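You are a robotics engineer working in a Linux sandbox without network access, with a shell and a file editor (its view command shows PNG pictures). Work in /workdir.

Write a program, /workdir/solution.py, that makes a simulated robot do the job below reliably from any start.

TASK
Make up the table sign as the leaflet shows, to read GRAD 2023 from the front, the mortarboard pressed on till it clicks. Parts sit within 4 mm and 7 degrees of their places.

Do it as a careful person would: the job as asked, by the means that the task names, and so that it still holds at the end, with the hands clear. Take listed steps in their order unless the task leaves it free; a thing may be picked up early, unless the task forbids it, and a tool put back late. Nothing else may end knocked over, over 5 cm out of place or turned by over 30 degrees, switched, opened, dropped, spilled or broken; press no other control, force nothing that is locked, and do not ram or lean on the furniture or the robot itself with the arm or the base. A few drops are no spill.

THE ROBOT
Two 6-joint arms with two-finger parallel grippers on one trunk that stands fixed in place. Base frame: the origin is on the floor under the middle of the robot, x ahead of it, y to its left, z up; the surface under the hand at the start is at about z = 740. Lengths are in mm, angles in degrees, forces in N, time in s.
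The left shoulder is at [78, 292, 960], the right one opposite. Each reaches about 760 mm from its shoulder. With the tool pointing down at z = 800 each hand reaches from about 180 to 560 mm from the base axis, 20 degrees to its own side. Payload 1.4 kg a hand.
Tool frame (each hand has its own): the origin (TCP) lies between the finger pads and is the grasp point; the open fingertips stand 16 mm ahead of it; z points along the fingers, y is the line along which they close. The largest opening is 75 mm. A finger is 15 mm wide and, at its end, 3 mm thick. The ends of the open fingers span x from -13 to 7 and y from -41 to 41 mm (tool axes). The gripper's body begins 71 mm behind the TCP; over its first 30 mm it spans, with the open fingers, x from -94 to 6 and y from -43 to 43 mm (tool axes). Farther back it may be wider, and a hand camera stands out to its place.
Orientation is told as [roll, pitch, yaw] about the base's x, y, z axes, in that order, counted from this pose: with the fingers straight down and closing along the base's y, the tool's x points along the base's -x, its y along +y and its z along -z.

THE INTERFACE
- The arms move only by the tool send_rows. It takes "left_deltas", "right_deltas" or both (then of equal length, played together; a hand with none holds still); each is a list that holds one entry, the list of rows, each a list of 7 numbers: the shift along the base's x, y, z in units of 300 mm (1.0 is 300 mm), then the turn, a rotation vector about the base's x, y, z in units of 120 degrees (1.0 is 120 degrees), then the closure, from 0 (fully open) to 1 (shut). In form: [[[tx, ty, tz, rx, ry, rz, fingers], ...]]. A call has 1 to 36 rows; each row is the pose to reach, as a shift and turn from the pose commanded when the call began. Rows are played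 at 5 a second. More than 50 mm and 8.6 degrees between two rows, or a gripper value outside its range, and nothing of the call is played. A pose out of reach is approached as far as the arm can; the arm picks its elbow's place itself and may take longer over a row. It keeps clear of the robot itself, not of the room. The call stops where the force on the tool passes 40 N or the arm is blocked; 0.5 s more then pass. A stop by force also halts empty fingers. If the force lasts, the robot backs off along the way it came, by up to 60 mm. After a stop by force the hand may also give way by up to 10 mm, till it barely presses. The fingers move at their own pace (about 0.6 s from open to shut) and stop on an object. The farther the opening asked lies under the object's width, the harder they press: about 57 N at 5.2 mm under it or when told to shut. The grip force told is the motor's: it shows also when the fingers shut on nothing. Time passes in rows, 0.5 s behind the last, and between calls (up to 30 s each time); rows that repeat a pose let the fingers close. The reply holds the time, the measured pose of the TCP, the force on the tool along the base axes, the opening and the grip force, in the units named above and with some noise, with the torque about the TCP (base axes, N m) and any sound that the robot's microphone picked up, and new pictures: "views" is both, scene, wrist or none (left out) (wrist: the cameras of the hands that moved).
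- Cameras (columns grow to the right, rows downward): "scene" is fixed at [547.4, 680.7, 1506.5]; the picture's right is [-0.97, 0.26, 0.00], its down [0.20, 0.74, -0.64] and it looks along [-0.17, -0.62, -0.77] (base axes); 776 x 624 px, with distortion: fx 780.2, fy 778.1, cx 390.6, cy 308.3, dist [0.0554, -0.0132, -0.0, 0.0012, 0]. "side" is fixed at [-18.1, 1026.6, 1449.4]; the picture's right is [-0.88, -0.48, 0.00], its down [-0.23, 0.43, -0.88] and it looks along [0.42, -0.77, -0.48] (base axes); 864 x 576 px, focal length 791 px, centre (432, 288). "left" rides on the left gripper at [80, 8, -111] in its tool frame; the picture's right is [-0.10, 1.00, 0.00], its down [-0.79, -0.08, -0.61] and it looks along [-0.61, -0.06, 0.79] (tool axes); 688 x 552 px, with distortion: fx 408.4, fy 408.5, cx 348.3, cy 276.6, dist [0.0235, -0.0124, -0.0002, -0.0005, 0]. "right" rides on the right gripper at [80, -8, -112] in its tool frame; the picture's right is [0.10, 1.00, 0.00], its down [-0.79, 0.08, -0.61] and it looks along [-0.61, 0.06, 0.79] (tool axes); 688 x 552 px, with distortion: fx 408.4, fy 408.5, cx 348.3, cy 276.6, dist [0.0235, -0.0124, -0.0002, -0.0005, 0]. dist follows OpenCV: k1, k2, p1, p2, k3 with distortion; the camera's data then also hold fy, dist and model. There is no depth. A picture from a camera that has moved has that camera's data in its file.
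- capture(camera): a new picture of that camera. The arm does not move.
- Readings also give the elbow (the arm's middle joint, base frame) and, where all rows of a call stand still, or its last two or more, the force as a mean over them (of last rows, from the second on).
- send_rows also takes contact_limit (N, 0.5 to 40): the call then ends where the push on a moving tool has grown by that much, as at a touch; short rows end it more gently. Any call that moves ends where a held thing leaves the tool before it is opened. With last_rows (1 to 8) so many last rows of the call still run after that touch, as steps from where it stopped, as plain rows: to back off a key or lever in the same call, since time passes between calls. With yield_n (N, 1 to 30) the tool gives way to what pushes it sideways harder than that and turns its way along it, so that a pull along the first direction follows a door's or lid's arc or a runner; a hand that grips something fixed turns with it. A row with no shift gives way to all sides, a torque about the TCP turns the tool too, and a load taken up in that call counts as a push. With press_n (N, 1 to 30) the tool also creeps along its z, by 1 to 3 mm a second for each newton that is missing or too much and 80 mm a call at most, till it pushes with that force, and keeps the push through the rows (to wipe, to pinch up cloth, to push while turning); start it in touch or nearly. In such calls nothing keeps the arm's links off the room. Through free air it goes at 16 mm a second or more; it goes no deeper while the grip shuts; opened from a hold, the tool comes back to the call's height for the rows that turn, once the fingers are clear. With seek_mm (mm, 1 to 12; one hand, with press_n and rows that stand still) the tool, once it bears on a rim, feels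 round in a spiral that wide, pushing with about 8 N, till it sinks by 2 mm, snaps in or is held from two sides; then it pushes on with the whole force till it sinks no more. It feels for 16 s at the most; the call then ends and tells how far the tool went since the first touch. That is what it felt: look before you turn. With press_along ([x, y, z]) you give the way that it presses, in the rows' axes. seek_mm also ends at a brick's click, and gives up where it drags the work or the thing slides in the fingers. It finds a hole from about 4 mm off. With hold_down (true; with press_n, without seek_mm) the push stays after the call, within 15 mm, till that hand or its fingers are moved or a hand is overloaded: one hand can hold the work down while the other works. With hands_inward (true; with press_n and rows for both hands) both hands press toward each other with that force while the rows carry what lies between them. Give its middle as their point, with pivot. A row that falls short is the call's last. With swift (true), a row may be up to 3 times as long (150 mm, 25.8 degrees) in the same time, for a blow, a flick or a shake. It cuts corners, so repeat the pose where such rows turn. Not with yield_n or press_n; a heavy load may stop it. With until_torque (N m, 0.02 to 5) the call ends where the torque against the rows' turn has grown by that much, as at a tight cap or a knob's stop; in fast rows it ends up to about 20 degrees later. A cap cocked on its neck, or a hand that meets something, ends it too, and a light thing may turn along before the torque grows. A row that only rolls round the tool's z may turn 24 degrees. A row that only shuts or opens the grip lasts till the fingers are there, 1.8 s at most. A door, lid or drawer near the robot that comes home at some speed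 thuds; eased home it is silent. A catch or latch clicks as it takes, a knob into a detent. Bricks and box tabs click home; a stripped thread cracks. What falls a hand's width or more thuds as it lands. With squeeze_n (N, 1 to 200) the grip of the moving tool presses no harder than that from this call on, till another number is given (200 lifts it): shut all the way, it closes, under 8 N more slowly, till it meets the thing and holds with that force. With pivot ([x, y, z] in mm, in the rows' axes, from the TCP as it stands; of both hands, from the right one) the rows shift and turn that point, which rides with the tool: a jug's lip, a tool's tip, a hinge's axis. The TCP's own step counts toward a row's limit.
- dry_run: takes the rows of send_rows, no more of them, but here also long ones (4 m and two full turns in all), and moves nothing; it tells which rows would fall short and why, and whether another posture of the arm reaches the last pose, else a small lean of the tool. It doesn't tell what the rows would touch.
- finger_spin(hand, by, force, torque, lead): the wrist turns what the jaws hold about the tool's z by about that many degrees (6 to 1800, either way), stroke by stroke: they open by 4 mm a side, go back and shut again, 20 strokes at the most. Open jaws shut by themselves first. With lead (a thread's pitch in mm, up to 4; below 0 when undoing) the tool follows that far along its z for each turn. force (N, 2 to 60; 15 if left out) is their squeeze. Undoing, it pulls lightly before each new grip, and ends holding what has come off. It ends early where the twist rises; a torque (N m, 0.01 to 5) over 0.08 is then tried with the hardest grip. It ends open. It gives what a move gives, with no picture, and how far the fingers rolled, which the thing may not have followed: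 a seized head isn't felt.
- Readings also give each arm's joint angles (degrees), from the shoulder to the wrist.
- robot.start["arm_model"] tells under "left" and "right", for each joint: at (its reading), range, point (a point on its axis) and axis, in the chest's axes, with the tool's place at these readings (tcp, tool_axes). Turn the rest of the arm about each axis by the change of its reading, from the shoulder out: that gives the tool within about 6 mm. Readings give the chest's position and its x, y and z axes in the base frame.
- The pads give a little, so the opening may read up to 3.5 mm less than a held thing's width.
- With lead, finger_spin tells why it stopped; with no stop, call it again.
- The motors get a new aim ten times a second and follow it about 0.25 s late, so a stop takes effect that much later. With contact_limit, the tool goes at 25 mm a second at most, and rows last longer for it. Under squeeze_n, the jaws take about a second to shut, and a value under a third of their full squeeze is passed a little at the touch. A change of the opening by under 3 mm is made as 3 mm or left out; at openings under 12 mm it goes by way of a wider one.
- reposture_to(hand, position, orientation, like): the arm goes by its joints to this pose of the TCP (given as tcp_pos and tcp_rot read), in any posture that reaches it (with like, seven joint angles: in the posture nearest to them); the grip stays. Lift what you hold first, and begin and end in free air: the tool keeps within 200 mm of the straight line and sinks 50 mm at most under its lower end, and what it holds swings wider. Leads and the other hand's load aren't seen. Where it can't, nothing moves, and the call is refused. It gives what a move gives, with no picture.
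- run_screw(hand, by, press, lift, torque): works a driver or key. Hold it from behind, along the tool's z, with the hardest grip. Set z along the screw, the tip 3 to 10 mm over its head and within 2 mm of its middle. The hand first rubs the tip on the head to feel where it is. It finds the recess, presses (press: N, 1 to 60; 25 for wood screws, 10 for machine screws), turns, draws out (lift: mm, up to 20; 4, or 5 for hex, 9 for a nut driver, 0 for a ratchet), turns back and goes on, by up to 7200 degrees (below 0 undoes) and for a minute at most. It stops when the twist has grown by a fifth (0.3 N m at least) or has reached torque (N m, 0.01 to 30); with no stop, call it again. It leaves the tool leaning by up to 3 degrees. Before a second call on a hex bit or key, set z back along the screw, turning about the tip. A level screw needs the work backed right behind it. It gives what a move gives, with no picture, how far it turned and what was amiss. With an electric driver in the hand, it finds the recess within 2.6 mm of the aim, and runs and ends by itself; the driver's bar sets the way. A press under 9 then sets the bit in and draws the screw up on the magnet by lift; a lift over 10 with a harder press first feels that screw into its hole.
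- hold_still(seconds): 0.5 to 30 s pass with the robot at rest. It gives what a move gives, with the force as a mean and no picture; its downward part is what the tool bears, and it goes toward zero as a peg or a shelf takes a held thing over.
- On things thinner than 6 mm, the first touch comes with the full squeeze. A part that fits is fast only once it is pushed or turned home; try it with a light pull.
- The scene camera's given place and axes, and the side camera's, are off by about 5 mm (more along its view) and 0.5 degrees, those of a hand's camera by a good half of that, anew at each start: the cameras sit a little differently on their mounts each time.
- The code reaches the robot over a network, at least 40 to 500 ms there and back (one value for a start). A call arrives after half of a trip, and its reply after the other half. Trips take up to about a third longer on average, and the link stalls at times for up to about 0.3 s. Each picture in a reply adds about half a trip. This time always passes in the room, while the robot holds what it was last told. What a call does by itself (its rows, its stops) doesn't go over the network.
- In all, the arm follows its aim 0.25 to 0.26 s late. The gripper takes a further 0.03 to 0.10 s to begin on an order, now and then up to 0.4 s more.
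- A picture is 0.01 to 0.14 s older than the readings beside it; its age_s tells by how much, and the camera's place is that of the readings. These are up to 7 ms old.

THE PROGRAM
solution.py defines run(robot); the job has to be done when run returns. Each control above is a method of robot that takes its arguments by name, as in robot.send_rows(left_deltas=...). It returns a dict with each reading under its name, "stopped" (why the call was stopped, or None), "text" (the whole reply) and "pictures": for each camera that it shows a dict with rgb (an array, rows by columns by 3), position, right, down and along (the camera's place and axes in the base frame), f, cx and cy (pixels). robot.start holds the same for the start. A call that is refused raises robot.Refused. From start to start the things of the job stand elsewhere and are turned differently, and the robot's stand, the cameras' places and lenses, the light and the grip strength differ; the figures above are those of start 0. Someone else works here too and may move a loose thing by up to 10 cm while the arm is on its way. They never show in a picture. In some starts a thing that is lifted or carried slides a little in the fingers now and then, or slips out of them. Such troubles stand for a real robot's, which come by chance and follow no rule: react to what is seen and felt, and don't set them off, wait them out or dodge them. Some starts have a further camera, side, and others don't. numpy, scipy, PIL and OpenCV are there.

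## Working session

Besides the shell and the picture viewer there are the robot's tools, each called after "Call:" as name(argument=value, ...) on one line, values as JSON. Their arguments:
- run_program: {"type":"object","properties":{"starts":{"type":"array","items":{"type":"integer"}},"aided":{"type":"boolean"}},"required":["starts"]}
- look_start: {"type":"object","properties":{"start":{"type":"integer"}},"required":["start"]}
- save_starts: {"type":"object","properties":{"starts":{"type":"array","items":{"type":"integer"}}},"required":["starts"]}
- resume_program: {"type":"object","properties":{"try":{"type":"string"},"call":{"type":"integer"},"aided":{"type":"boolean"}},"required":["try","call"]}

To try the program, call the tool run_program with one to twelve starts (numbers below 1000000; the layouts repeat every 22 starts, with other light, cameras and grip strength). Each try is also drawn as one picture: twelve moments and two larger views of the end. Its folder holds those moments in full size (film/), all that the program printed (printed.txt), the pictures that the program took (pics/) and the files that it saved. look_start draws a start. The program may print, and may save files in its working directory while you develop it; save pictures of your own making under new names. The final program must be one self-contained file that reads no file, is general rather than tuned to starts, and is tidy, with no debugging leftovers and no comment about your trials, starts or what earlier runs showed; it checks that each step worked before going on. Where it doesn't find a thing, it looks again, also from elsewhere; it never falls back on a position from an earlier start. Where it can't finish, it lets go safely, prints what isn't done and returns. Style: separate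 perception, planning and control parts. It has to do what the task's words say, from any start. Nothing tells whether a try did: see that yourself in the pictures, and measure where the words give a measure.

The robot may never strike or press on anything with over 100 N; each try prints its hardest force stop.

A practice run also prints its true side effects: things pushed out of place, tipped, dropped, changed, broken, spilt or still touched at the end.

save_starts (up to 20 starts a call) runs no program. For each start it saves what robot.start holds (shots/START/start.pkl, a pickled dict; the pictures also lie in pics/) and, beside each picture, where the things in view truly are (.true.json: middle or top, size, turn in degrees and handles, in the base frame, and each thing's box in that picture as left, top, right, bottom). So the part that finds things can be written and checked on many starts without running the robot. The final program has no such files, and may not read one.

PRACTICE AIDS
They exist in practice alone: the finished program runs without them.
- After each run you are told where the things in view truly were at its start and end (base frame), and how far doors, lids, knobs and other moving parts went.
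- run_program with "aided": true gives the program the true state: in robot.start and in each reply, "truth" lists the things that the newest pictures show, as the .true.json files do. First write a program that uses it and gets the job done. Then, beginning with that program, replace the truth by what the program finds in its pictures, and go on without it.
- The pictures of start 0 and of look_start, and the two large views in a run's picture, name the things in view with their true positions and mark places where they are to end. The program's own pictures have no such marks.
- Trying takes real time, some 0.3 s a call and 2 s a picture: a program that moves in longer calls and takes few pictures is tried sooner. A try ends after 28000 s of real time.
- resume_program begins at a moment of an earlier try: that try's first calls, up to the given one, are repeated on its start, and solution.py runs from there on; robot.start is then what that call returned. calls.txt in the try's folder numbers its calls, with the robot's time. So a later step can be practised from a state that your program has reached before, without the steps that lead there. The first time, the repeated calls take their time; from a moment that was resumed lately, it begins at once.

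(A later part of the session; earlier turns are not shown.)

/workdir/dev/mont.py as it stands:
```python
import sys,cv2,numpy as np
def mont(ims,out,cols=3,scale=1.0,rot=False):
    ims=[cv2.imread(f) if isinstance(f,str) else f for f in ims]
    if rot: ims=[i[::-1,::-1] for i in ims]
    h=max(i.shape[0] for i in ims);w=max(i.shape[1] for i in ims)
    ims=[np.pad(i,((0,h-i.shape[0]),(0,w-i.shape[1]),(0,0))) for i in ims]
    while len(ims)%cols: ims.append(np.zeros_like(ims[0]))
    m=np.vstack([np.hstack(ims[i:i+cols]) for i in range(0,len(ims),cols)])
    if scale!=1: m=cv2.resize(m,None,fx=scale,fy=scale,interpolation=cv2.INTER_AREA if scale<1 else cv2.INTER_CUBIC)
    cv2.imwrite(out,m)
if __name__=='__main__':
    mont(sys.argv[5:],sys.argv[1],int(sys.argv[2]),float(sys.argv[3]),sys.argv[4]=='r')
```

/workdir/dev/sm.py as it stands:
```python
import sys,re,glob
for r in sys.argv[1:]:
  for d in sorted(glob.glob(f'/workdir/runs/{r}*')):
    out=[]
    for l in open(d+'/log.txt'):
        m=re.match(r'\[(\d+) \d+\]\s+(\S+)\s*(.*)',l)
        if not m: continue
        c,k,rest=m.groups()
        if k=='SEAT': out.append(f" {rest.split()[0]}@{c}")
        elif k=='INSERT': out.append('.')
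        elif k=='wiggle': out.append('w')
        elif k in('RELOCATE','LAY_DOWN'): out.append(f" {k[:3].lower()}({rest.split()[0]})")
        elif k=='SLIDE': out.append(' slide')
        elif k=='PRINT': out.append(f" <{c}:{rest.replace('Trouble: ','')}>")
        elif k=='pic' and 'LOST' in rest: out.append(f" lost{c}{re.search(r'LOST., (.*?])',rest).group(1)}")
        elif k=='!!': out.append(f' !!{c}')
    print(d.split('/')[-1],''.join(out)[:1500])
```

Call:
run_program(starts=[251,252,253,254,255,256,257,258,259,260,261,262])

```text
start 251: the program ran to its end; ended at 952 s after 463 calls; force stops 0; side effects: none; picture: runs/035_start251/film.png
truly, at the start (base frame, mm): sign plinth middle [572.0, -80.0, 779.0], turned -93.0 degrees; g-shaped letter middle [589.0, -406.0, 748.0], turned -128.0 degrees; r-shaped letter middle [629.0, 156.0, 748.0], turned -97.0 degrees; a-shaped letter middle [565.0, -311.0, 748.0], turned -92.0 degrees; d-shaped letter middle [584.0, 256.0, 748.0], turned -100.0 degrees; two-shaped numeral middle [329.0, -236.0, 748.0], turned -76.0 degrees; zero-shaped numeral middle [467.0, 241.0, 748.0], turned -75.0 degrees; two-shaped numeral middle [479.0, 167.0, 748.0], turned -92.0 degrees; three-shaped numeral middle [402.0, -310.0, 748.0], turned -83.0 degrees; mortarboard middle [424.0, -169.0, 751.0], turned -11.0 degrees
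truly, at the end (base frame, mm): sign plinth middle [359.0, -6.0, 779.0], turned -75.0 degrees; g-shaped letter middle [362.0, 98.0, 846.0], turned -75.0 degrees; r-shaped letter middle [380.0, 34.0, 846.0], turned -75.0 degrees; a-shaped letter middle [397.0, -30.0, 846.0], turned -75.0 degrees; d-shaped letter middle [414.0, -93.0, 846.0], turned -75.0 degrees; two-shaped numeral middle [302.0, 91.0, 781.0], turned -75.0 degrees; zero-shaped numeral middle [315.0, 43.0, 781.0], turned -75.0 degrees; two-shaped numeral middle [328.0, -5.0, 781.0], turned -75.0 degrees; three-shaped numeral middle [341.0, -53.0, 781.0], turned -75.0 degrees; mortarboard middle [350.0, -116.0, 791.0], turned -75.0 degrees
Trouble: the D slipped from the left hand
The sign is made up.
calls 463 pics 192 clock 950 cpu 93

start 252: the program ran to its end; ended at 982 s after 442 calls; force stops 0; side effects: none; picture: runs/035_start252/film.png
truly, at the start (base frame, mm): sign plinth middle [449.0, -90.0, 779.0], turned 175.0 degrees; g-shaped letter middle [598.0, -482.0, 748.0], turned -75.0 degrees; r-shaped letter middle [651.0, 70.0, 748.0], turned -79.0 degrees; a-shaped letter middle [660.0, -280.0, 748.0], turned -53.0 degrees; d-shaped letter middle [660.0, 161.0, 748.0], turned -87.0 degrees; two-shaped numeral middle [347.0, -262.0, 748.0], turned -108.0 degrees; zero-shaped numeral middle [547.0, 185.0, 748.0], turned -78.0 degrees; two-shaped numeral middle [399.0, 59.0, 748.0], turned -82.0 degrees; three-shaped numeral middle [466.0, -364.0, 748.0], turned -113.0 degrees; mortarboard middle [474.0, -256.0, 751.0], turned 59.0 degrees
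truly, at the end (base frame, mm): sign plinth middle [449.0, -90.0, 779.0], turned 175.0 degrees; g-shaped letter middle [545.0, -129.0, 846.0], turned 174.0 degrees; r-shaped letter middle [479.0, -123.0, 846.0], turned 174.0 degrees; a-shaped letter middle [413.0, -117.0, 846.0], turned 175.0 degrees; d-shaped letter middle [347.0, -111.0, 846.0], turned 175.0 degrees; two-shaped numeral middle [460.0, -61.0, 781.0], turned 175.0 degrees; zero-shaped numeral middle [510.0, -66.0, 781.0], turned 175.0 degrees; two-shaped numeral middle [560.0, -70.0, 781.0], turned 175.0 degrees; three-shaped numeral middle [411.0, -57.0, 781.0], turned 175.0 degrees; mortarboard middle [474.0, -256.0, 751.0], turned 59.0 degrees
Trouble: the 3 has slid in the fingers
Trouble: found no place for the 3
Trouble: found no place for the 3
Trouble: found no place for the 3
Trouble: found no place for the 3
Trouble: found no place for the 3
Trouble: found no place for the 3
Trouble: found no place for the 3
Trouble: found no place for the 3
Trouble: found no place for the 3
Trouble: found no place for the 3
Trouble: found no place for the 3
Trouble: found no place for the 3
Trouble: found no place for the 3
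Trouble: found no place for the 3
Not in place: 3, cap
calls 442 pics 171 clock 982 cpu 105

start 253: the program ran to its end; ended at 922 s after 507 calls; force stops 0; side effects: none; picture: runs/035_start253/film.png
truly, at the start (base frame, mm): sign plinth middle [574.0, 12.0, 779.0], turned -104.0 degrees; g-shaped letter middle [582.0, -309.0, 748.0], turned -100.0 degrees; r-shaped letter middle [561.0, 220.0, 748.0], turned -95.0 degrees; a-shaped letter middle [585.0, -219.0, 748.0], turned -86.0 degrees; d-shaped letter middle [588.0, 333.0, 748.0], turned -70.0 degrees; two-shaped numeral middle [359.0, -197.0, 748.0], turned -99.0 degrees; zero-shaped numeral middle [427.0, 266.0, 748.0], turned -107.0 degrees; two-shaped numeral middle [330.0, 114.0, 748.0], turned -112.0 degrees; three-shaped numeral middle [480.0, -328.0, 748.0], turned -69.0 degrees; mortarboard middle [316.0, -71.0, 751.0], turned -137.0 degrees
truly, at the end (base frame, mm): sign plinth middle [345.0, 48.0, 779.0], turned -64.0 degrees; g-shaped letter middle [330.0, 151.0, 846.0], turned -64.0 degrees; r-shaped letter middle [358.0, 91.0, 846.0], turned -65.0 degrees; a-shaped letter middle [387.0, 32.0, 846.0], turned -64.0 degrees; d-shaped letter middle [415.0, -28.0, 846.0], turned -64.0 degrees; two-shaped numeral middle [271.0, 134.0, 781.0], turned -64.0 degrees; zero-shaped numeral middle [293.0, 88.0, 781.0], turned -65.0 degrees; two-shaped numeral middle [314.0, 44.0, 781.0], turned -64.0 degrees; three-shaped numeral middle [336.0, -1.0, 781.0], turned -64.0 degrees; mortarboard middle [356.0, -62.0, 791.0], turned -64.0 degrees
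Trouble: the R slipped from the left hand
Trouble: the 3 isn't where it should be
Trouble: the 3 has slid in the fingers
The sign is made up.
calls 507 pics 203 clock 921 cpu 98

start 254: the program ran to its end; ended at 1125 s after 521 calls; force stops 0; side effects: none; picture: runs/035_start254/film.png
truly, at the start (base frame, mm): sign plinth middle [511.0, 3.0, 779.0], turned 0.0 degrees; g-shaped letter middle [555.0, -363.0, 748.0], turned -100.0 degrees; r-shaped letter middle [560.0, 170.0, 748.0], turned -98.0 degrees; a-shaped letter middle [588.0, -259.0, 748.0], turned -109.0 degrees; d-shaped letter middle [588.0, 274.0, 748.0], turned -117.0 degrees; two-shaped numeral middle [365.0, -150.0, 748.0], turned -105.0 degrees; zero-shaped numeral middle [383.0, 216.0, 748.0], turned -94.0 degrees; two-shaped numeral middle [370.0, 116.0, 748.0], turned -91.0 degrees; three-shaped numeral middle [350.0, -295.0, 748.0], turned -97.0 degrees; mortarboard middle [614.0, -132.0, 751.0], turned -145.0 degrees
truly, at the end (base frame, mm): sign plinth middle [361.0, 6.0, 779.0], turned 40.0 degrees; g-shaped letter middle [266.0, -35.0, 846.0], turned 40.0 degrees; r-shaped letter middle [316.0, 7.0, 846.0], turned 40.0 degrees; a-shaped letter middle [367.0, 50.0, 846.0], turned 40.0 degrees; d-shaped letter middle [417.0, 92.0, 846.0], turned 40.0 degrees; two-shaped numeral middle [374.0, -23.0, 781.0], turned 40.0 degrees; zero-shaped numeral middle [335.0, -55.0, 781.0], turned 41.0 degrees; two-shaped numeral middle [297.0, -88.0, 781.0], turned 40.0 degrees; three-shaped numeral middle [412.0, 9.0, 781.0], turned 40.0 degrees; mortarboard middle [465.0, 44.0, 791.0], turned 40.0 degrees
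The sign is made up.
calls 521 pics 212 clock 1123 cpu 128

start 255: the program ran to its end; ended at 946 s after 550 calls; force stops 0; side effects: none; picture: runs/035_start255/film.png
truly, at the start (base frame, mm): sign plinth middle [590.0, -83.0, 779.0], turned 93.0 degrees; g-shaped letter middle [689.0, -374.0, 748.0], turned -89.0 degrees; r-shaped letter middle [557.0, 121.0, 748.0], turned -85.0 degrees; a-shaped letter middle [613.0, -291.0, 748.0], turned -83.0 degrees; d-shaped letter middle [573.0, 245.0, 748.0], turned -109.0 degrees; two-shaped numeral middle [359.0, -297.0, 748.0], turned -66.0 degrees; zero-shaped numeral middle [449.0, 244.0, 748.0], turned -69.0 degrees; two-shaped numeral middle [391.0, 10.0, 748.0], turned -79.0 degrees; three-shaped numeral middle [476.0, -421.0, 748.0], turned -103.0 degrees; mortarboard middle [469.0, -158.0, 751.0], turned 88.0 degrees
truly, at the end (base frame, mm): sign plinth middle [376.0, -85.0, 779.0], turned 133.0 degrees; g-shaped letter middle [421.0, -178.0, 846.0], turned 133.0 degrees; r-shaped letter middle [376.0, -130.0, 846.0], turned 132.0 degrees; a-shaped letter middle [332.0, -81.0, 846.0], turned 133.0 degrees; d-shaped letter middle [287.0, -33.0, 846.0], turned 133.0 degrees; two-shaped numeral middle [404.0, -71.0, 781.0], turned 133.0 degrees; zero-shaped numeral middle [438.0, -108.0, 781.0], turned 132.0 degrees; two-shaped numeral middle [472.0, -145.0, 781.0], turned 133.0 degrees; three-shaped numeral middle [371.0, -35.0, 781.0], turned 132.0 degrees; mortarboard middle [334.0, 17.0, 791.0], turned 133.0 degrees
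Trouble: the A slipped from the right hand
Trouble: the 2 isn't where it was
Trouble: no free route for the left arm
Trouble: the 3 isn't where it was
The sign is made up.
calls 550 pics 222 clock 946 cpu 90

start 256: the program ran to its end; ended at 880 s after 509 calls; force stops 0; side effects: none; picture: runs/035_start256/film.png
truly, at the start (base frame, mm): sign plinth middle [463.0, -34.0, 779.0], turned -171.0 degrees; g-shaped letter middle [557.0, -395.0, 748.0], turned -83.0 degrees; r-shaped letter middle [667.0, 105.0, 748.0], turned -71.0 degrees; a-shaped letter middle [550.0, -178.0, 748.0], turned -62.0 degrees; d-shaped letter middle [624.0, 247.0, 748.0], turned -79.0 degrees; two-shaped numeral middle [335.0, -210.0, 748.0], turned -63.0 degrees; zero-shaped numeral middle [407.0, 233.0, 748.0], turned -117.0 degrees; two-shaped numeral middle [558.0, 148.0, 748.0], turned -122.0 degrees; three-shaped numeral middle [506.0, -291.0, 748.0], turned -80.0 degrees; mortarboard middle [344.0, -302.0, 751.0], turned -74.0 degrees
truly, at the end (base frame, mm): sign plinth middle [386.0, -25.0, 779.0], turned 133.0 degrees; g-shaped letter middle [431.0, -118.0, 846.0], turned 133.0 degrees; r-shaped letter middle [386.0, -69.0, 846.0], turned 133.0 degrees; a-shaped letter middle [341.0, -21.0, 846.0], turned 132.0 degrees; d-shaped letter middle [297.0, 28.0, 846.0], turned 133.0 degrees; two-shaped numeral middle [414.0, -11.0, 781.0], turned 133.0 degrees; zero-shaped numeral middle [448.0, -48.0, 781.0], turned 133.0 degrees; two-shaped numeral middle [482.0, -85.0, 781.0], turned 133.0 degrees; three-shaped numeral middle [380.0, 26.0, 781.0], turned 132.0 degrees; mortarboard middle [343.0, 78.0, 791.0], turned 133.0 degrees
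Trouble: the G slipped from the right hand
The sign is made up.
calls 509 pics 206 clock 880 cpu 92

start 257: the program ran to its end; ended at 848 s after 497 calls; force stops 0; side effects: none; picture: runs/035_start257/film.png
truly, at the start (base frame, mm): sign plinth middle [573.0, -66.0, 779.0], turned -79.0 degrees; g-shaped letter middle [647.0, -383.0, 748.0], turned -128.0 degrees; r-shaped letter middle [563.0, 142.0, 748.0], turned -96.0 degrees; a-shaped letter middle [668.0, -282.0, 748.0], turned -89.0 degrees; d-shaped letter middle [560.0, 265.0, 748.0], turned -75.0 degrees; two-shaped numeral middle [487.0, -286.0, 748.0], turned -119.0 degrees; zero-shaped numeral middle [315.0, 112.0, 748.0], turned -46.0 degrees; two-shaped numeral middle [360.0, 16.0, 748.0], turned -99.0 degrees; three-shaped numeral middle [511.0, -362.0, 748.0], turned -95.0 degrees; mortarboard middle [312.0, -146.0, 751.0], turned 141.0 degrees
truly, at the end (base frame, mm): sign plinth middle [341.0, 61.0, 779.0], turned -62.0 degrees; g-shaped letter middle [321.0, 162.0, 846.0], turned -62.0 degrees; r-shaped letter middle [352.0, 104.0, 846.0], turned -62.0 degrees; a-shaped letter middle [383.0, 46.0, 846.0], turned -62.0 degrees; d-shaped letter middle [414.0, -12.0, 846.0], turned -62.0 degrees; two-shaped numeral middle [263.0, 143.0, 781.0], turned -62.0 degrees; zero-shaped numeral middle [287.0, 98.0, 781.0], turned -61.0 degrees; two-shaped numeral middle [311.0, 54.0, 781.0], turned -62.0 degrees; three-shaped numeral middle [334.0, 10.0, 781.0], turned -62.0 degrees; mortarboard middle [357.0, -49.0, 791.0], turned -62.0 degrees
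The sign is made up.
calls 497 pics 196 clock 848 cpu 93

start 258: the program ran to its end; ended at 928 s after 447 calls; force stops 0; side effects: none; picture: runs/035_start258/film.png
truly, at the start (base frame, mm): sign plinth middle [507.0, -79.0, 779.0], turned 93.0 degrees; g-shaped letter middle [592.0, -414.0, 748.0], turned -80.0 degrees; r-shaped letter middle [598.0, 155.0, 748.0], turned -78.0 degrees; a-shaped letter middle [566.0, -284.0, 748.0], turned -92.0 degrees; d-shaped letter middle [638.0, 239.0, 748.0], turned -82.0 degrees; two-shaped numeral middle [395.0, -285.0, 748.0], turned -58.0 degrees; zero-shaped numeral middle [352.0, 215.0, 748.0], turned -52.0 degrees; two-shaped numeral middle [445.0, 135.0, 748.0], turned -81.0 degrees; three-shaped numeral middle [479.0, -406.0, 748.0], turned -104.0 degrees; mortarboard middle [330.0, -170.0, 751.0], turned 45.0 degrees
truly, at the end (base frame, mm): sign plinth middle [353.0, -53.0, 779.0], turned 115.0 degrees; g-shaped letter middle [367.0, -155.0, 846.0], turned 115.0 degrees; r-shaped letter middle [339.0, -95.0, 846.0], turned 115.0 degrees; a-shaped letter middle [312.0, -35.0, 846.0], turned 115.0 degrees; d-shaped letter middle [284.0, 24.0, 846.0], turned 115.0 degrees; two-shaped numeral middle [384.0, -49.0, 781.0], turned 115.0 degrees; zero-shaped numeral middle [405.0, -94.0, 781.0], turned 115.0 degrees; two-shaped numeral middle [426.0, -140.0, 781.0], turned 115.0 degrees; three-shaped numeral middle [363.0, -3.0, 781.0], turned 115.0 degrees; mortarboard middle [344.0, 57.0, 791.0], turned 115.0 degrees
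Trouble: the R isn't where it was
The sign is made up.
calls 447 pics 190 clock 926 cpu 85

start 259: the program ran to its end; ended at 869 s after 485 calls; force stops 0; side effects: none; picture: runs/035_start259/film.png
truly, at the start (base frame, mm): sign plinth middle [515.0, 66.0, 779.0], turned -179.0 degrees; g-shaped letter middle [609.0, -264.0, 748.0], turned -90.0 degrees; r-shaped letter middle [571.0, 205.0, 748.0], turned -54.0 degrees; a-shaped letter middle [609.0, -156.0, 748.0], turned -91.0 degrees; d-shaped letter middle [703.0, 304.0, 748.0], turned -100.0 degrees; two-shaped numeral middle [364.0, -148.0, 748.0], turned -68.0 degrees; zero-shaped numeral middle [531.0, 364.0, 748.0], turned -62.0 degrees; two-shaped numeral middle [462.0, 265.0, 748.0], turned -123.0 degrees; three-shaped numeral middle [471.0, -315.0, 748.0], turned -88.0 degrees; mortarboard middle [323.0, -60.0, 751.0], turned -149.0 degrees
truly, at the end (base frame, mm): sign plinth middle [337.0, 103.0, 779.0], turned 123.0 degrees; g-shaped letter middle [366.0, 3.0, 846.0], turned 124.0 degrees; r-shaped letter middle [330.0, 58.0, 846.0], turned 123.0 degrees; a-shaped letter middle [293.0, 114.0, 846.0], turned 123.0 degrees; d-shaped letter middle [257.0, 169.0, 846.0], turned 123.0 degrees; two-shaped numeral middle [366.0, 112.0, 781.0], turned 123.0 degrees; zero-shaped numeral middle [394.0, 70.0, 781.0], turned 123.0 degrees; two-shaped numeral middle [421.0, 28.0, 781.0], turned 123.0 degrees; three-shaped numeral middle [339.0, 153.0, 781.0], turned 123.0 degrees; mortarboard middle [312.0, 211.0, 791.0], turned 123.0 degrees
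Trouble: the R isn't where it was
Trouble: the R slipped from the left hand
Trouble: the 2 has slid in the fingers
The sign is made up.
calls 485 pics 205 clock 868 cpu 99

start 260: the program ran to its end; ended at 849 s after 497 calls; force stops 0; side effects: none; picture: runs/035_start260/film.png
truly, at the start (base frame, mm): sign plinth middle [602.0, -90.0, 779.0], turned -87.0 degrees; g-shaped letter middle [652.0, -431.0, 748.0], turned -126.0 degrees; r-shaped letter middle [552.0, 122.0, 748.0], turned -80.0 degrees; a-shaped letter middle [554.0, -292.0, 748.0], turned -86.0 degrees; d-shaped letter middle [661.0, 195.0, 748.0], turned -93.0 degrees; two-shaped numeral middle [440.0, -322.0, 748.0], turned -107.0 degrees; zero-shaped numeral middle [523.0, 217.0, 748.0], turned -91.0 degrees; two-shaped numeral middle [395.0, -27.0, 748.0], turned -76.0 degrees; three-shaped numeral middle [534.0, -360.0, 748.0], turned -82.0 degrees; mortarboard middle [374.0, -111.0, 751.0], turned 80.0 degrees
truly, at the end (base frame, mm): sign plinth middle [376.0, 97.0, 779.0], turned -50.0 degrees; g-shaped letter middle [335.0, 191.0, 846.0], turned -49.0 degrees; r-shaped letter middle [378.0, 141.0, 846.0], turned -50.0 degrees; a-shaped letter middle [420.0, 91.0, 846.0], turned -50.0 degrees; d-shaped letter middle [463.0, 41.0, 846.0], turned -50.0 degrees; two-shaped numeral middle [283.0, 160.0, 781.0], turned -49.0 degrees; zero-shaped numeral middle [315.0, 122.0, 781.0], turned -50.0 degrees; two-shaped numeral middle [347.0, 84.0, 781.0], turned -50.0 degrees; three-shaped numeral middle [380.0, 46.0, 781.0], turned -49.0 degrees; mortarboard middle [414.0, -7.0, 791.0], turned -50.0 degrees
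The sign is made up.
calls 497 pics 196 clock 848 cpu 87

start 261: the program ran to its end; ended at 964 s after 491 calls; force stops 0; side effects: none; picture: runs/035_start261/film.png
truly, at the start (base frame, mm): sign plinth middle [590.0, -41.0, 779.0], turned 116.0 degrees; g-shaped letter middle [584.0, -422.0, 748.0], turned -83.0 degrees; r-shaped letter middle [582.0, 175.0, 748.0], turned -89.0 degrees; a-shaped letter middle [657.0, -249.0, 748.0], turned -86.0 degrees; d-shaped letter middle [566.0, 258.0, 748.0], turned -97.0 degrees; two-shaped numeral middle [476.0, -287.0, 748.0], turned -108.0 degrees; zero-shaped numeral middle [379.0, 221.0, 748.0], turned -59.0 degrees; two-shaped numeral middle [358.0, 58.0, 748.0], turned -58.0 degrees; three-shaped numeral middle [380.0, -243.0, 748.0], turned -49.0 degrees; mortarboard middle [383.0, -108.0, 751.0], turned 73.0 degrees
truly, at the end (base frame, mm): sign plinth middle [329.0, 18.0, 779.0], turned 112.0 degrees; g-shaped letter middle [339.0, -85.0, 846.0], turned 112.0 degrees; r-shaped letter middle [314.0, -23.0, 846.0], turned 112.0 degrees; a-shaped letter middle [289.0, 37.0, 846.0], turned 112.0 degrees; d-shaped letter middle [265.0, 99.0, 846.0], turned 112.0 degrees; two-shaped numeral middle [361.0, 21.0, 781.0], turned 112.0 degrees; zero-shaped numeral middle [379.0, -25.0, 781.0], turned 113.0 degrees; two-shaped numeral middle [398.0, -71.0, 781.0], turned 112.0 degrees; three-shaped numeral middle [342.0, 67.0, 781.0], turned 112.0 degrees; mortarboard middle [326.0, 129.0, 791.0], turned 112.0 degrees
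Trouble: the plinth isn't where it was
Trouble: the 2 has slid in the fingers
The sign is made up.
calls 491 pics 204 clock 962 cpu 96

start 262: the program ran to its end; ended at 870 s after 501 calls; force stops 0; side effects: none; picture: runs/035_start262/film.png
truly, at the start (base frame, mm): sign plinth middle [461.0, -9.0, 779.0], turned 150.0 degrees; g-shaped letter middle [641.0, -398.0, 748.0], turned -80.0 degrees; r-shaped letter middle [558.0, 173.0, 748.0], turned -99.0 degrees; a-shaped letter middle [546.0, -225.0, 748.0], turned -86.0 degrees; d-shaped letter middle [679.0, 256.0, 748.0], turned -102.0 degrees; two-shaped numeral middle [423.0, -290.0, 748.0], turned -103.0 degrees; zero-shaped numeral middle [421.0, 252.0, 748.0], turned -92.0 degrees; two-shaped numeral middle [421.0, 183.0, 748.0], turned -113.0 degrees; three-shaped numeral middle [513.0, -372.0, 748.0], turned -46.0 degrees; mortarboard middle [417.0, -194.0, 751.0], turned 19.0 degrees
truly, at the end (base frame, mm): sign plinth middle [334.0, 41.0, 779.0], turned 110.0 degrees; g-shaped letter middle [339.0, -62.0, 846.0], turned 110.0 degrees; r-shaped letter middle [317.0, 0.0, 846.0], turned 110.0 degrees; a-shaped letter middle [294.0, 62.0, 846.0], turned 110.0 degrees; d-shaped letter middle [272.0, 124.0, 846.0], turned 111.0 degrees; two-shaped numeral middle [365.0, 43.0, 781.0], turned 111.0 degrees; zero-shaped numeral middle [382.0, -4.0, 781.0], turned 110.0 degrees; two-shaped numeral middle [399.0, -51.0, 781.0], turned 110.0 degrees; three-shaped numeral middle [348.0, 90.0, 781.0], turned 110.0 degrees; mortarboard middle [334.0, 152.0, 791.0], turned 110.0 degrees
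Trouble: the D isn't where it was
The sign is made up.
calls 501 pics 207 clock 870 cpu 96
```

```bash
cd /workdir && python3 dev/sm.py 035; cat dev/lg.sh; grep -n "slid\|found no place" runs/035_start252/log.txt | head -5; tail -80 runs/035_start252/log.txt | cut -c1-220
```

```text
035_start251  slide rel(cap) lay(cap) G@67. R@115. A@158. !!186 <186:the D slipped from the left hand> D@216. 2@263. 0@306.w. 2@359. lost372['3'] 3@406. cap@438.w <463:The sign is made up.>
035_start252  rel(G) lay(G) G@65. R@118. A@168. D@216. 2@263.w 0@310.w 2@358. 3@411.w <437:the 3 has slid in the fingers> lay(3) <438:found no place for the 3> lay(3) <438:found no place for the 3> lay(3) <438:found no place for the 3> lay(3) <438:found no place for the 3> lay(3) <438:found no place for the 3> lay(3) <438:found no place for the 3> lay(3) <438:found no place for the 3> lay(3) <438:found no place for the 3> lay(3) <438:found no place for the 3> lay(3) <438:found no place for the 3> lay(3) <438:found no place for the 3> lay(3) <438:found no place for the 3> lay(3) <438:found no place for the 3> lay(3) <438:found no place for the 3> <442:Not in place: 3, cap>
035_start253  slide rel(2) lay(2) rel(cap) lay(cap) G@89. !!122 <122:the R slipped from the left hand> R@154. A@208. lost246['3'] D@255. 2@301. 0@347.w 2@389. <424:the 3 isn't where it should be> <432:the 3 has slid in the fingers> 3@452. cap@484. <507:The sign is made up.>
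035_start254  slide rel(2) lay(2) G@66. R@113.w A@159. D@207. 2@257. 0@301.w. 2@365. 3@414.w. rel(cap) lay(cap) rel(cap) lay(cap) cap@498. <521:The sign is made up.>
035_start255  slide rel(2) lay(2) rel(cap) lay(cap) G@92. R@143. !!175 <175:the A slipped from the right hand> A@209. D@257. 2@299. 0@343. <370:the 2 isn't where it was> <386:no free route for the left arm> 2@402. lost424['3'] <424:the 3 isn't where it was> 3@453.w.w.w.w cap@528. <550:The sign is made up.>
035_start256  slide !!40 <40:the G slipped from the right hand> G@71.w R@124. A@170.w. D@229. 2@280. 0@324.w. 2@378. 3@438. rel(cap) lay(cap) cap@486. <509:The sign is made up.>
035_start257  slide rel(R) lay(R) rel(0) lay(0) rel(2) lay(2) G@97. R@147. A@196. D@241. 2@290.w. 0@347. 2@389. 3@437. cap@474. <497:The sign is made up.>
035_start258  slide rel(cap) lay(cap) G@67. <93:the R isn't where it was> R@120. A@165. D@212. 2@258. 0@303. 2@346. 3@391.w cap@424. <447:The sign is made up.>
035_start259  slide rel(cap) lay(cap) G@68. <93:the R isn't where it was> !!108 <108:the R slipped from the left hand> R@141. A@188. D@233.w 2@276. 0@320. <353:the 2 has slid in the fingers> lay(2) 2@385. 3@431.w cap@463. <485:The sign is made up.>
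035_start260  slide rel(R) lay(R) rel(2) lay(2) G@93. R@138. A@188. rel(D) lay(D) D@255. 2@304. 0@347. 2@391. 3@441. cap@472.w <497:The sign is made up.>
035_start261  slide rel(2) lay(2) rel(cap) lay(cap) lost41['plinth'] <41:the plinth isn't where it was> slide G@97. R@144. A@187. D@235. 2@284. 0@331. <362:the 2 has slid in the fingers> 2@377. 3@420.w. cap@468. <491:The sign is made up.>
035_start262  slide G@57. R@106. A@151.w <180:the D isn't where it was> D@212. 2@258. 0@302. 2@355. lay(3) 3@421. rel(cap) lay(cap) cap@477. <501:The sign is made up.>
#!/bin/bash
# usage: lg.sh run from_call to_call
awk -v a=$2 -v b=$3 '{n=substr($1,2)+0} /^\[/ && n>=a && n<=b' /workdir/runs/$1/log.txt | sed -E 's/ (G|R|A|D|2|0|3|ca):0\.[0-9]+//g; s/ err \[[-0-9., ]+\] \[/ [/; s/  +/ /g; s/\[ /[/g' | grep -v 'travel . \[-20. -5' | cut -c1-${4:-170}
484:[437 934] PRINT Trouble: the 3 has slid in the fingers
487:[438 940] PRINT Trouble: found no place for the 3
489:[438 940] PRINT Trouble: found no place for the 3
491:[438 940] PRINT Trouble: found no place for the 3
493:[438 940] PRINT Trouble: found no place for the 3
[398 843]    travel l [-24.  58.  68.  74.  43.  80.] err [0.2, -0.16, -0.13, -0.27, 0.29, 0.27] [507.6 334.3 869.2]
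[399 843]    pic 156 left 3*:0.56    3held[-3.1 -0.1 -0.3  0.2  0.3  0.4] 0.1s
[400 843]    pic 157 right  | MISS   3held[-3.1 -0.1 -0.3  0.2  0.3  0.4] 0.1s
[401 847]    glide l 17.8 err [ 0.3  2.5 -1.8 -0.1  0.   0.1] F [ 1.5  0.7 -1.2] w 29.8
[402 848]    glide l 3.1 err [ 0.8  0.1 -0.1  0.1 -0.3 -0. ] F [ 3.3  2.6 -1.2] w 29.8
[403 848]    pic 158 left  | MISS   3held[-3.1 -0.1 -0.3  0.2  0.3  0.4] 0.1s
[404 851]    glide l 27.8 err [ 1.9  1.4  2.5  0.3 -0.3 -0.1] F [ 2.5  2.8 -0.7] w 29.8
[405 853]    glide l 3.5 err [ 2.6  1.2  2.9  0.  -0.5  0.2] F [ 2.3  1.5 -0.9] w 29.8
[406 855]    glide l 4.1 err [ 0.4  0.6  1.  -0.1 -0.  -0.2] F [-0.8 -0.4  0.9] w 29.8
[407 856]    grip l 16.0 15.5 True moved [-0.1 -0.2 -0.5 -0.   0.   0. ]
[409 861]    glide r 50.0 err [-2.4  2.7  0.3 -0.1 -0.1  0.1] F [ 1.7  2.2 -1.6] w 58.0
[410 861]    pic 159 right 3*:0.72    3held[-1.8 -0.2  0.1  0.3  0.1  0.2] 0.1s
[411 861]    pic 160 left  | MISS   3held[-1.8 -0.2  0.1  0.3  0.1  0.2] 0.0s
[411 861] SEAT 3 7
[412 870]    travel r [-20.  -5. 100.  78.  90. -20.] err [0.09, -0.54, 0.13, 0.13, 0.12, 0.14] [ 277.3 -395.8 1021.3]
[413 877]    travel l [ 50.  42.  78.  37. 112.  39.] err [0.16, 0.22, -0.27, 0.08, 0.1, 0.04] [411.2 -56.9 848.6]
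[414 877]    pic 161 left pl*:0.88 3*:0.63    3seat[-0.8 -0.4 43.2 -0.4  0.1  0.5] 0.2s
[414 877] WATCH_FACE right 3
[415 883]    travel r [ -9.  24. 114.  42.  32. -97.] err [-0.04, -0.21, 0.14, -0.22, 0.29, 0.39] [ 420.2 -243.8  864.8]
[416 883]    pic 162 right pl*:0.73 3*:0.71    3seat[ 1.3 -3.1 41.8  3.5 -0.9  1.1] 0.2s
[417 883]    pic 163 left pl*:0.86 | MISS   3seat[ 1.5 -0.6 41.8  3.5 -0.9  3.1] 0.1s
[417 883] INSERT 3 7 
[418 887]    glide l 21.4 err [ 1.3 -0.2  1.  -0.2 -0.2  0. ] F [-1.5  1.9 -0.3] w 15.5
[419 887]    pic 164 left pl*:0.83 | MISS   3seat[-1.5  0.3 21.4  0.1  0.2  0.1] 0.1s
[420 889]    glide l 3.2 err [ 0.7  0.2 -0.6  0.  -0.2  0.1] F [0.  1.8 0.6] w 15.5
[421 892]    glide l 11.9 err [-0.3 -0.1  6.5  0.1 -0.2  0.1] F [-1.8  0.7  6.4] w 15.5
[422 897]    wiggle l moved [ 0.9  1.  -1.   0.3 -0.4 -0.2] F [-2.4  2.1  4.4]
[423 899]    glide l 12.0 err [-1.7 -0.2 -4.9 -0.1  0.5 -0. ] F [-0.2 -0.3 -1.1] w 15.5
[424 901]    glide l 4.6 err [-2.4 -0.   0.2 -0.1  0.2 -0.2] F [-0.2  0.  -1.9] w 15.5
[425 901]    pic 165 right pl*:0.76 | MISS   3seat[ 2.2 -2.2 23.2  0.1 -0.2 -2.4] 0.1s
[426 901]    pic 166 left pl*:0.78 | MISS   3seat[ 2.3  0.3 23.3  0.  -0.2 -0.1] 0.2s
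[426 901] SHOW 3
[427 907]    travel r [-20.  -5. 100.  78.  90. -20.] err [-0.03, -0.32, 0.09, 0.2, -0.04, -0.19] [ 277.2 -396.  1020.5]
[428 911]    travel l [15.  5. 95. 72. 90. 15.] err [0.42, -0.4, 0.2, -0.18, 0.42, 0.16] [332.4 211.7 998. ]
[428 911] WATCH_FACE right 3
[429 917]    travel r [ 60.  -5. 103.  28.  84. -47.] err [-0.11, 0.37, 0.04, -0.3, -0.14, 0.2] [ 283.8   67.1 1084. ]
[430 917]    pic 167 right 3*:0.68    3held[-0.9  0.5  2.   0.7  0.7 -2.4] 0.1s
[431 917]    pic 168 left pl:0.83 | MISS   3held[-0.8  0.5  2.1  0.7  0.7 -2.3] 0.1s
[432 924]    travel r [-20.  -5. 100.  78.  90. -20.] err [-0.5, -0.52, -0.03, 0.02, -0.16, -0.53] [ 277.5 -398.2 1021.8]
[433 928]    travel l [ 50.  42.  77.  38. 113.  37.] err [-0.16, -0.04, -0.15, 0.35, -0.15, -0.4] [411.3 -56.4 852.8]
[434 928]    pic 169 left pl*:0.86 3*:0.63    3seat[-0.7 -2.6 46.8 -1.8  0.1 -1.2] 0.1s
[434 928] WATCH_FACE right 3
[435 934]    travel r [-16.  35.  97.  59.  26. -96.] err [0.23, 0.08, -0.41, -0.17, 0.37, 0.34] [ 446.4 -279.3  874.2]
[436 934]    pic 170 right pl*:0.86 3*:0.90    3seat[-0.1 -2.5 45.6  3.1  1.4  5. ] 0.2s
[437 934]    pic 171 left pl*:0.87 | MISS   3seat[-0.1 -2.5 45.6  3.1  1.4  5. ] 0.1s
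[437 934] PRINT Trouble: the 3 has slid in the fingers
[437 934] LAY_DOWN 3 7
[438 940]    travel r [-20.  -5. 100.  78.  90. -20.] err [0.01, -0.32, 0.65, -0.18, -0.18, -0.15] [ 277.  -395.4 1018.1]
[438 940] PRINT Trouble: found no place for the 3
[438 940] LAY_DOWN 3 7
[438 940] PRINT Trouble: found no place for the 3
[438 940] LAY_DOWN 3 7
[438 940] PRINT Trouble: found no place for the 3
[438 940] LAY_DOWN 3 7
[438 940] PRINT Trouble: found no place for the 3
[438 940] LAY_DOWN 3 7
[438 940] PRINT Trouble: found no place for the 3
[438 940] LAY_DOWN 3 7
[438 940] PRINT Trouble: found no place for the 3
[438 940] LAY_DOWN 3 7
[438 940] PRINT Trouble: found no place for the 3
[438 940] LAY_DOWN 3 7
[438 940] PRINT Trouble: found no place for the 3
[438 940] LAY_DOWN 3 7
[438 940] PRINT Trouble: found no place for the 3
[438 940] LAY_DOWN 3 7
[438 940] PRINT Trouble: found no place for the 3
[438 940] LAY_DOWN 3 7
[438 940] PRINT Trouble: found no place for the 3
[438 940] LAY_DOWN 3 7
[438 940] PRINT Trouble: found no place for the 3
[438 940] LAY_DOWN 3 7
[438 940] PRINT Trouble: found no place for the 3
[438 940] GIVE_UP
[438 940] LAY_DOWN 3 7
[438 940] PRINT Trouble: found no place for the 3
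[439 972]    glide l 26.0 err [ 0.3 -1.   0.5 -0.  -0.1  0. ] F [-0.2 -1.4  1.4] w 15.4
[441 976]    glide l 55.0 err [-0.7 -0.  -3.   0.3  0.1 -0.1] F [-0.6 -0.2 -1.3] w 30.4
[442 982]    travel l [-20.  -5. 100.  78.  90. -20.] err [-0.09, -0.59, -0.02, -0.14, 0.25, -0.02] [ 276.5  392.7 1021.7]
[442 982] PRINT Not in place: 3, cap
```

View /workdir/runs/035_start252/film.png

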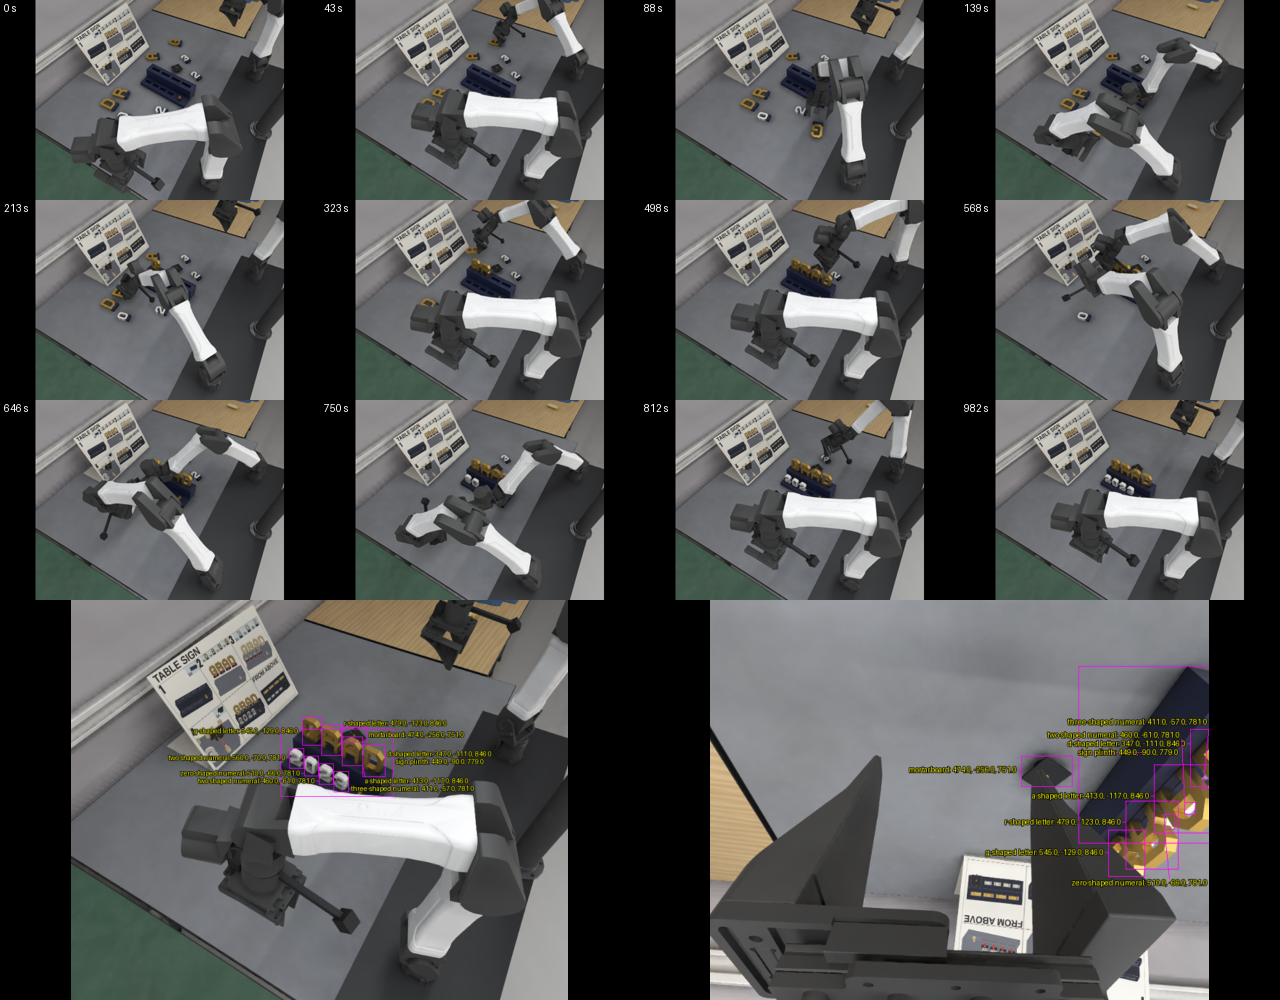

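```bash
cd /workdir && cat dev/lib.py; ls runs/035_start252/*.pkl | tail; python3 dev/mont.py /tmp/m.png 3 0.62 n runs/035_start252/o15[4-9]*.jpg runs/035_start252/o16[0-3]*.jpg runs/035_start252/o167*.jpg runs/035_start252/o170*.jpg; dev/lg.sh 035_start252 380 400
```

```text
import glob as _g,os as _o
_o.environ.setdefault('OPENBLAS_NUM_THREADS','1')
for _f in sorted(_g.glob('/workdir/src/*.py')): exec(compile(open(_f).read(),_f,'exec'))
import sys,pickle,json,time
sys.path.insert(0,'/workdir/dev')
from mont import mont
np.set_printoptions(precision=2,suppress=True,linewidth=220)
KIND={'sign plinth':'plinth','mortarboard':'cap','g-shaped letter':'G','r-shaped letter':'R','a-shaped letter':'A','d-shaped letter':'D','two-shaped numeral':'2','zero-shaped numeral':'0','three-shaped numeral':'3'}
def true_things(s):
    out={}
    for f in _g.glob(f'/workdir/shots/{s}/pics/*.true.json'):
        for t in json.load(open(f))['things']:
            if t['name'] not in KIND: continue
            k=KIND[t['name']];sh=shape_of(k);x,y=t['centre'][:2];T=sh.resting(rot_z(t['yaw'])@sh.rests[0],x,y)
            if k=='cap': T=T@shift(0,2,0)
            out[k,x,y]=(k,T)
    return list(out.values())
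def draw(world,pic,scale=1.5,gamma=0.7,seen=None):
    im=(255*(pic.rgb[...,::-1]/255.)**gamma).astype(np.uint8);im[pic.screen>0,2]//=2
    im=cv2.resize(im,None,fx=scale,fy=scale,interpolation=cv2.INTER_CUBIC)
    back=inverse(world.cameras[pic.camera].pose)
    def dot(p,c): cv2.circle(im,tuple(np.round(((p+0.5)*scale-0.5)*16).astype(int)),10,c,-1,cv2.LINE_AA,4)
    for t in world.things:
        if not t.known: continue
        T=back@t.pose;o=visible_outline(pic,t.shape,T,world._screens(pic,[t]))
        if len(o.points)==0: continue
        px,n,_=project_outline(pic,o,T);off,w=nearest_edges(pic,px,n,1.5)
        for p,ok in zip(px,(w>0)&(abs(off)<0.8)): dot(p,(0,255,0) if ok else (0,0,255))
    if world.leaflet.known:
        P=apply(back@world.leaflet.pose@rot_y(30),shell((0,-210,0),(0,210,297),6));P=P[pic.shows(P)]
        L=apply(inverse(back@world.leaflet.pose@rot_y(30)),P);P=P[(abs(L[:,1])>209)|(L[:,2]<1)|(L[:,2]>296)]
        for p in pic.project(P): dot(p,(255,0,255))
    return im
def restore(run,call):
    """World and job state from a snapshot"""
    st,cov,rig,grasp,cams,npic=pickle.load(open(f'/workdir/runs/{run}/s{call:04d}.pkl','rb'))
    n=run.split('start')[1];n=n if _o.path.exists(f'/workdir/shots/{n}') else 0;s=pickle.load(open(f'/workdir/shots/{n}/start.pkl','rb'));s['pictures']={c:s['pictures'][c] for c in cams}
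    global CAMERAS;keep=CAMERAS;CAMERAS=cams
    w=World(s);CAMERAS=keep;o=list(w.arms.values())+w.things+[w.leaflet]+list(w.cameras.values())
    for x,d in zip(o,st): x.__dict__.update({k:(o[v] if k=='parent' and v is not None else v) for k,v in d.items()})
    for t in w.things: t.handled=getattr(t,'tumbled',t.handled);t.witnesses=set(t.witnesses)
    w.filter.covariance=cov;w.grasp=grasp and Grasp(*grasp);return w
def picture_at(run,call,w):
    caps=[int(l.split()[0]) for l in open(f'/workdir/runs/{run}/calls.txt') if 'capture' in l]
    fs=sorted((f for f in _g.glob(f'/workdir/runs/{run}/pics/*.png') if '/000_' not in f),key=lambda f:int(f.split('/')[-1].split('_')[0]));assert len(fs)==len(caps),(len(fs),len(caps))
    f=fs[caps.index(call)];cam=f.split('_')[-1][:-4]
    d=json.load(open(f[:-3]+'json'));d=d.get('camera',d) if isinstance(d.get('camera'),dict) else d;d['rgb']=cv2.imread(f)[...,::-1]
    return w.develop(cam,d)
def catch_up(run,w,call):
    """arm readings as they were at a call"""
    t=[float(l.split()[1]) for l in open(f'/workdir/runs/{run}/calls.txt') if l.split()[0]==str(call)][0]
    m=[r for n,k,r,a in pickle.load(open(f'/workdir/runs/{run}/moves.pkl','rb')) if r['clock']<=t+0.05]
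    w.take(m[-1])
runs/035_start252/s0343.pkl
runs/035_start252/s0358.pkl
runs/035_start252/s0363.pkl
runs/035_start252/s0379.pkl
runs/035_start252/s0383.pkl
runs/035_start252/s0394.pkl
runs/035_start252/s0411.pkl
runs/035_start252/s0417.pkl
runs/035_start252/s0437.pkl
runs/035_start252/s0438.pkl
[381 804] pic 148 scene pl:0.72 0.1s
[382 804] pic 149 left 0.0s
[383 804] pic 150 right pl:0.91 0.1s
[383 804] COME_DOWN 3 right x[0, -5, 8]z[0.0, 0.77, 0.64]c-1o58 m29
[384 812] travel r [-4. 18. 133. -9. 103. 14.] [441.1 -354. 814.6]
[385 812] pic 151 scene pl:0.73 0.1s
[386 812] pic 152 right 3*:0.71 3[468.8 -365.3 747.9]@-113 0.1s
[386 812] confirm 3 True
[387 816] glide r 34.9 err [0.4 0.9 -0.4 0. 0.1 0.1] F [0. 0.8 2.1] w 58.2
[388 816] pic 153 right 3*:0.70 3[469. -365.3 747.9]@-113 0.2s
[389 818] glide r 19.5 err [-1.7 -0.8 -1.3 0.1 -0.1 -0.2] F [0.5 0.9 1.7] w 58.2
[390 820] glide r 2.3 err [-2.6 -0.4 -1.9 0.1 0.3 0. ] F [-0.1 0.5 -1.2] w 58.2
[391 822] glide r 3.3 err [0.6 -1. 0.4 0. 0.1 -0.1] F [0.8 -0.4 -1.8] w 58.2
[392 824] grip r 36.0 35.0 True moved [0.1 0.1 0.1 -0. -0. 0.1]
[393 826] glide r 55.0 err [-2. -0.2 -1.2 -0. 0.1 -0.1] F [1. 0.8 -1.5] w 35.0
[394 826] pic 154 right | MISS 3held[0. 0. 0. 0. 0. 0.] 0.1s
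[394 826] HAND_OVER 3 y[-4, 0, 48]z[-0.5, -0.0, -0.87]c-1o30 m41
[395 835] travel r [52. 77. 66. -49. 85. -74.] [514.9 243.7 832. ]
[396 835] pic 155 right | MISS 3held[0. 0. 0. 0. 0. 0.] 0.1s
[398 843] travel l [-24. 58. 68. 74. 43. 80.] [507.6 334.3 869.2]
[399 843] pic 156 left 3*:0.56 3held[-3.1 -0.1 -0.3 0.2 0.3 0.4] 0.1s
[400 843] pic 157 right | MISS 3held[-3.1 -0.1 -0.3 0.2 0.3 0.4] 0.1s
```

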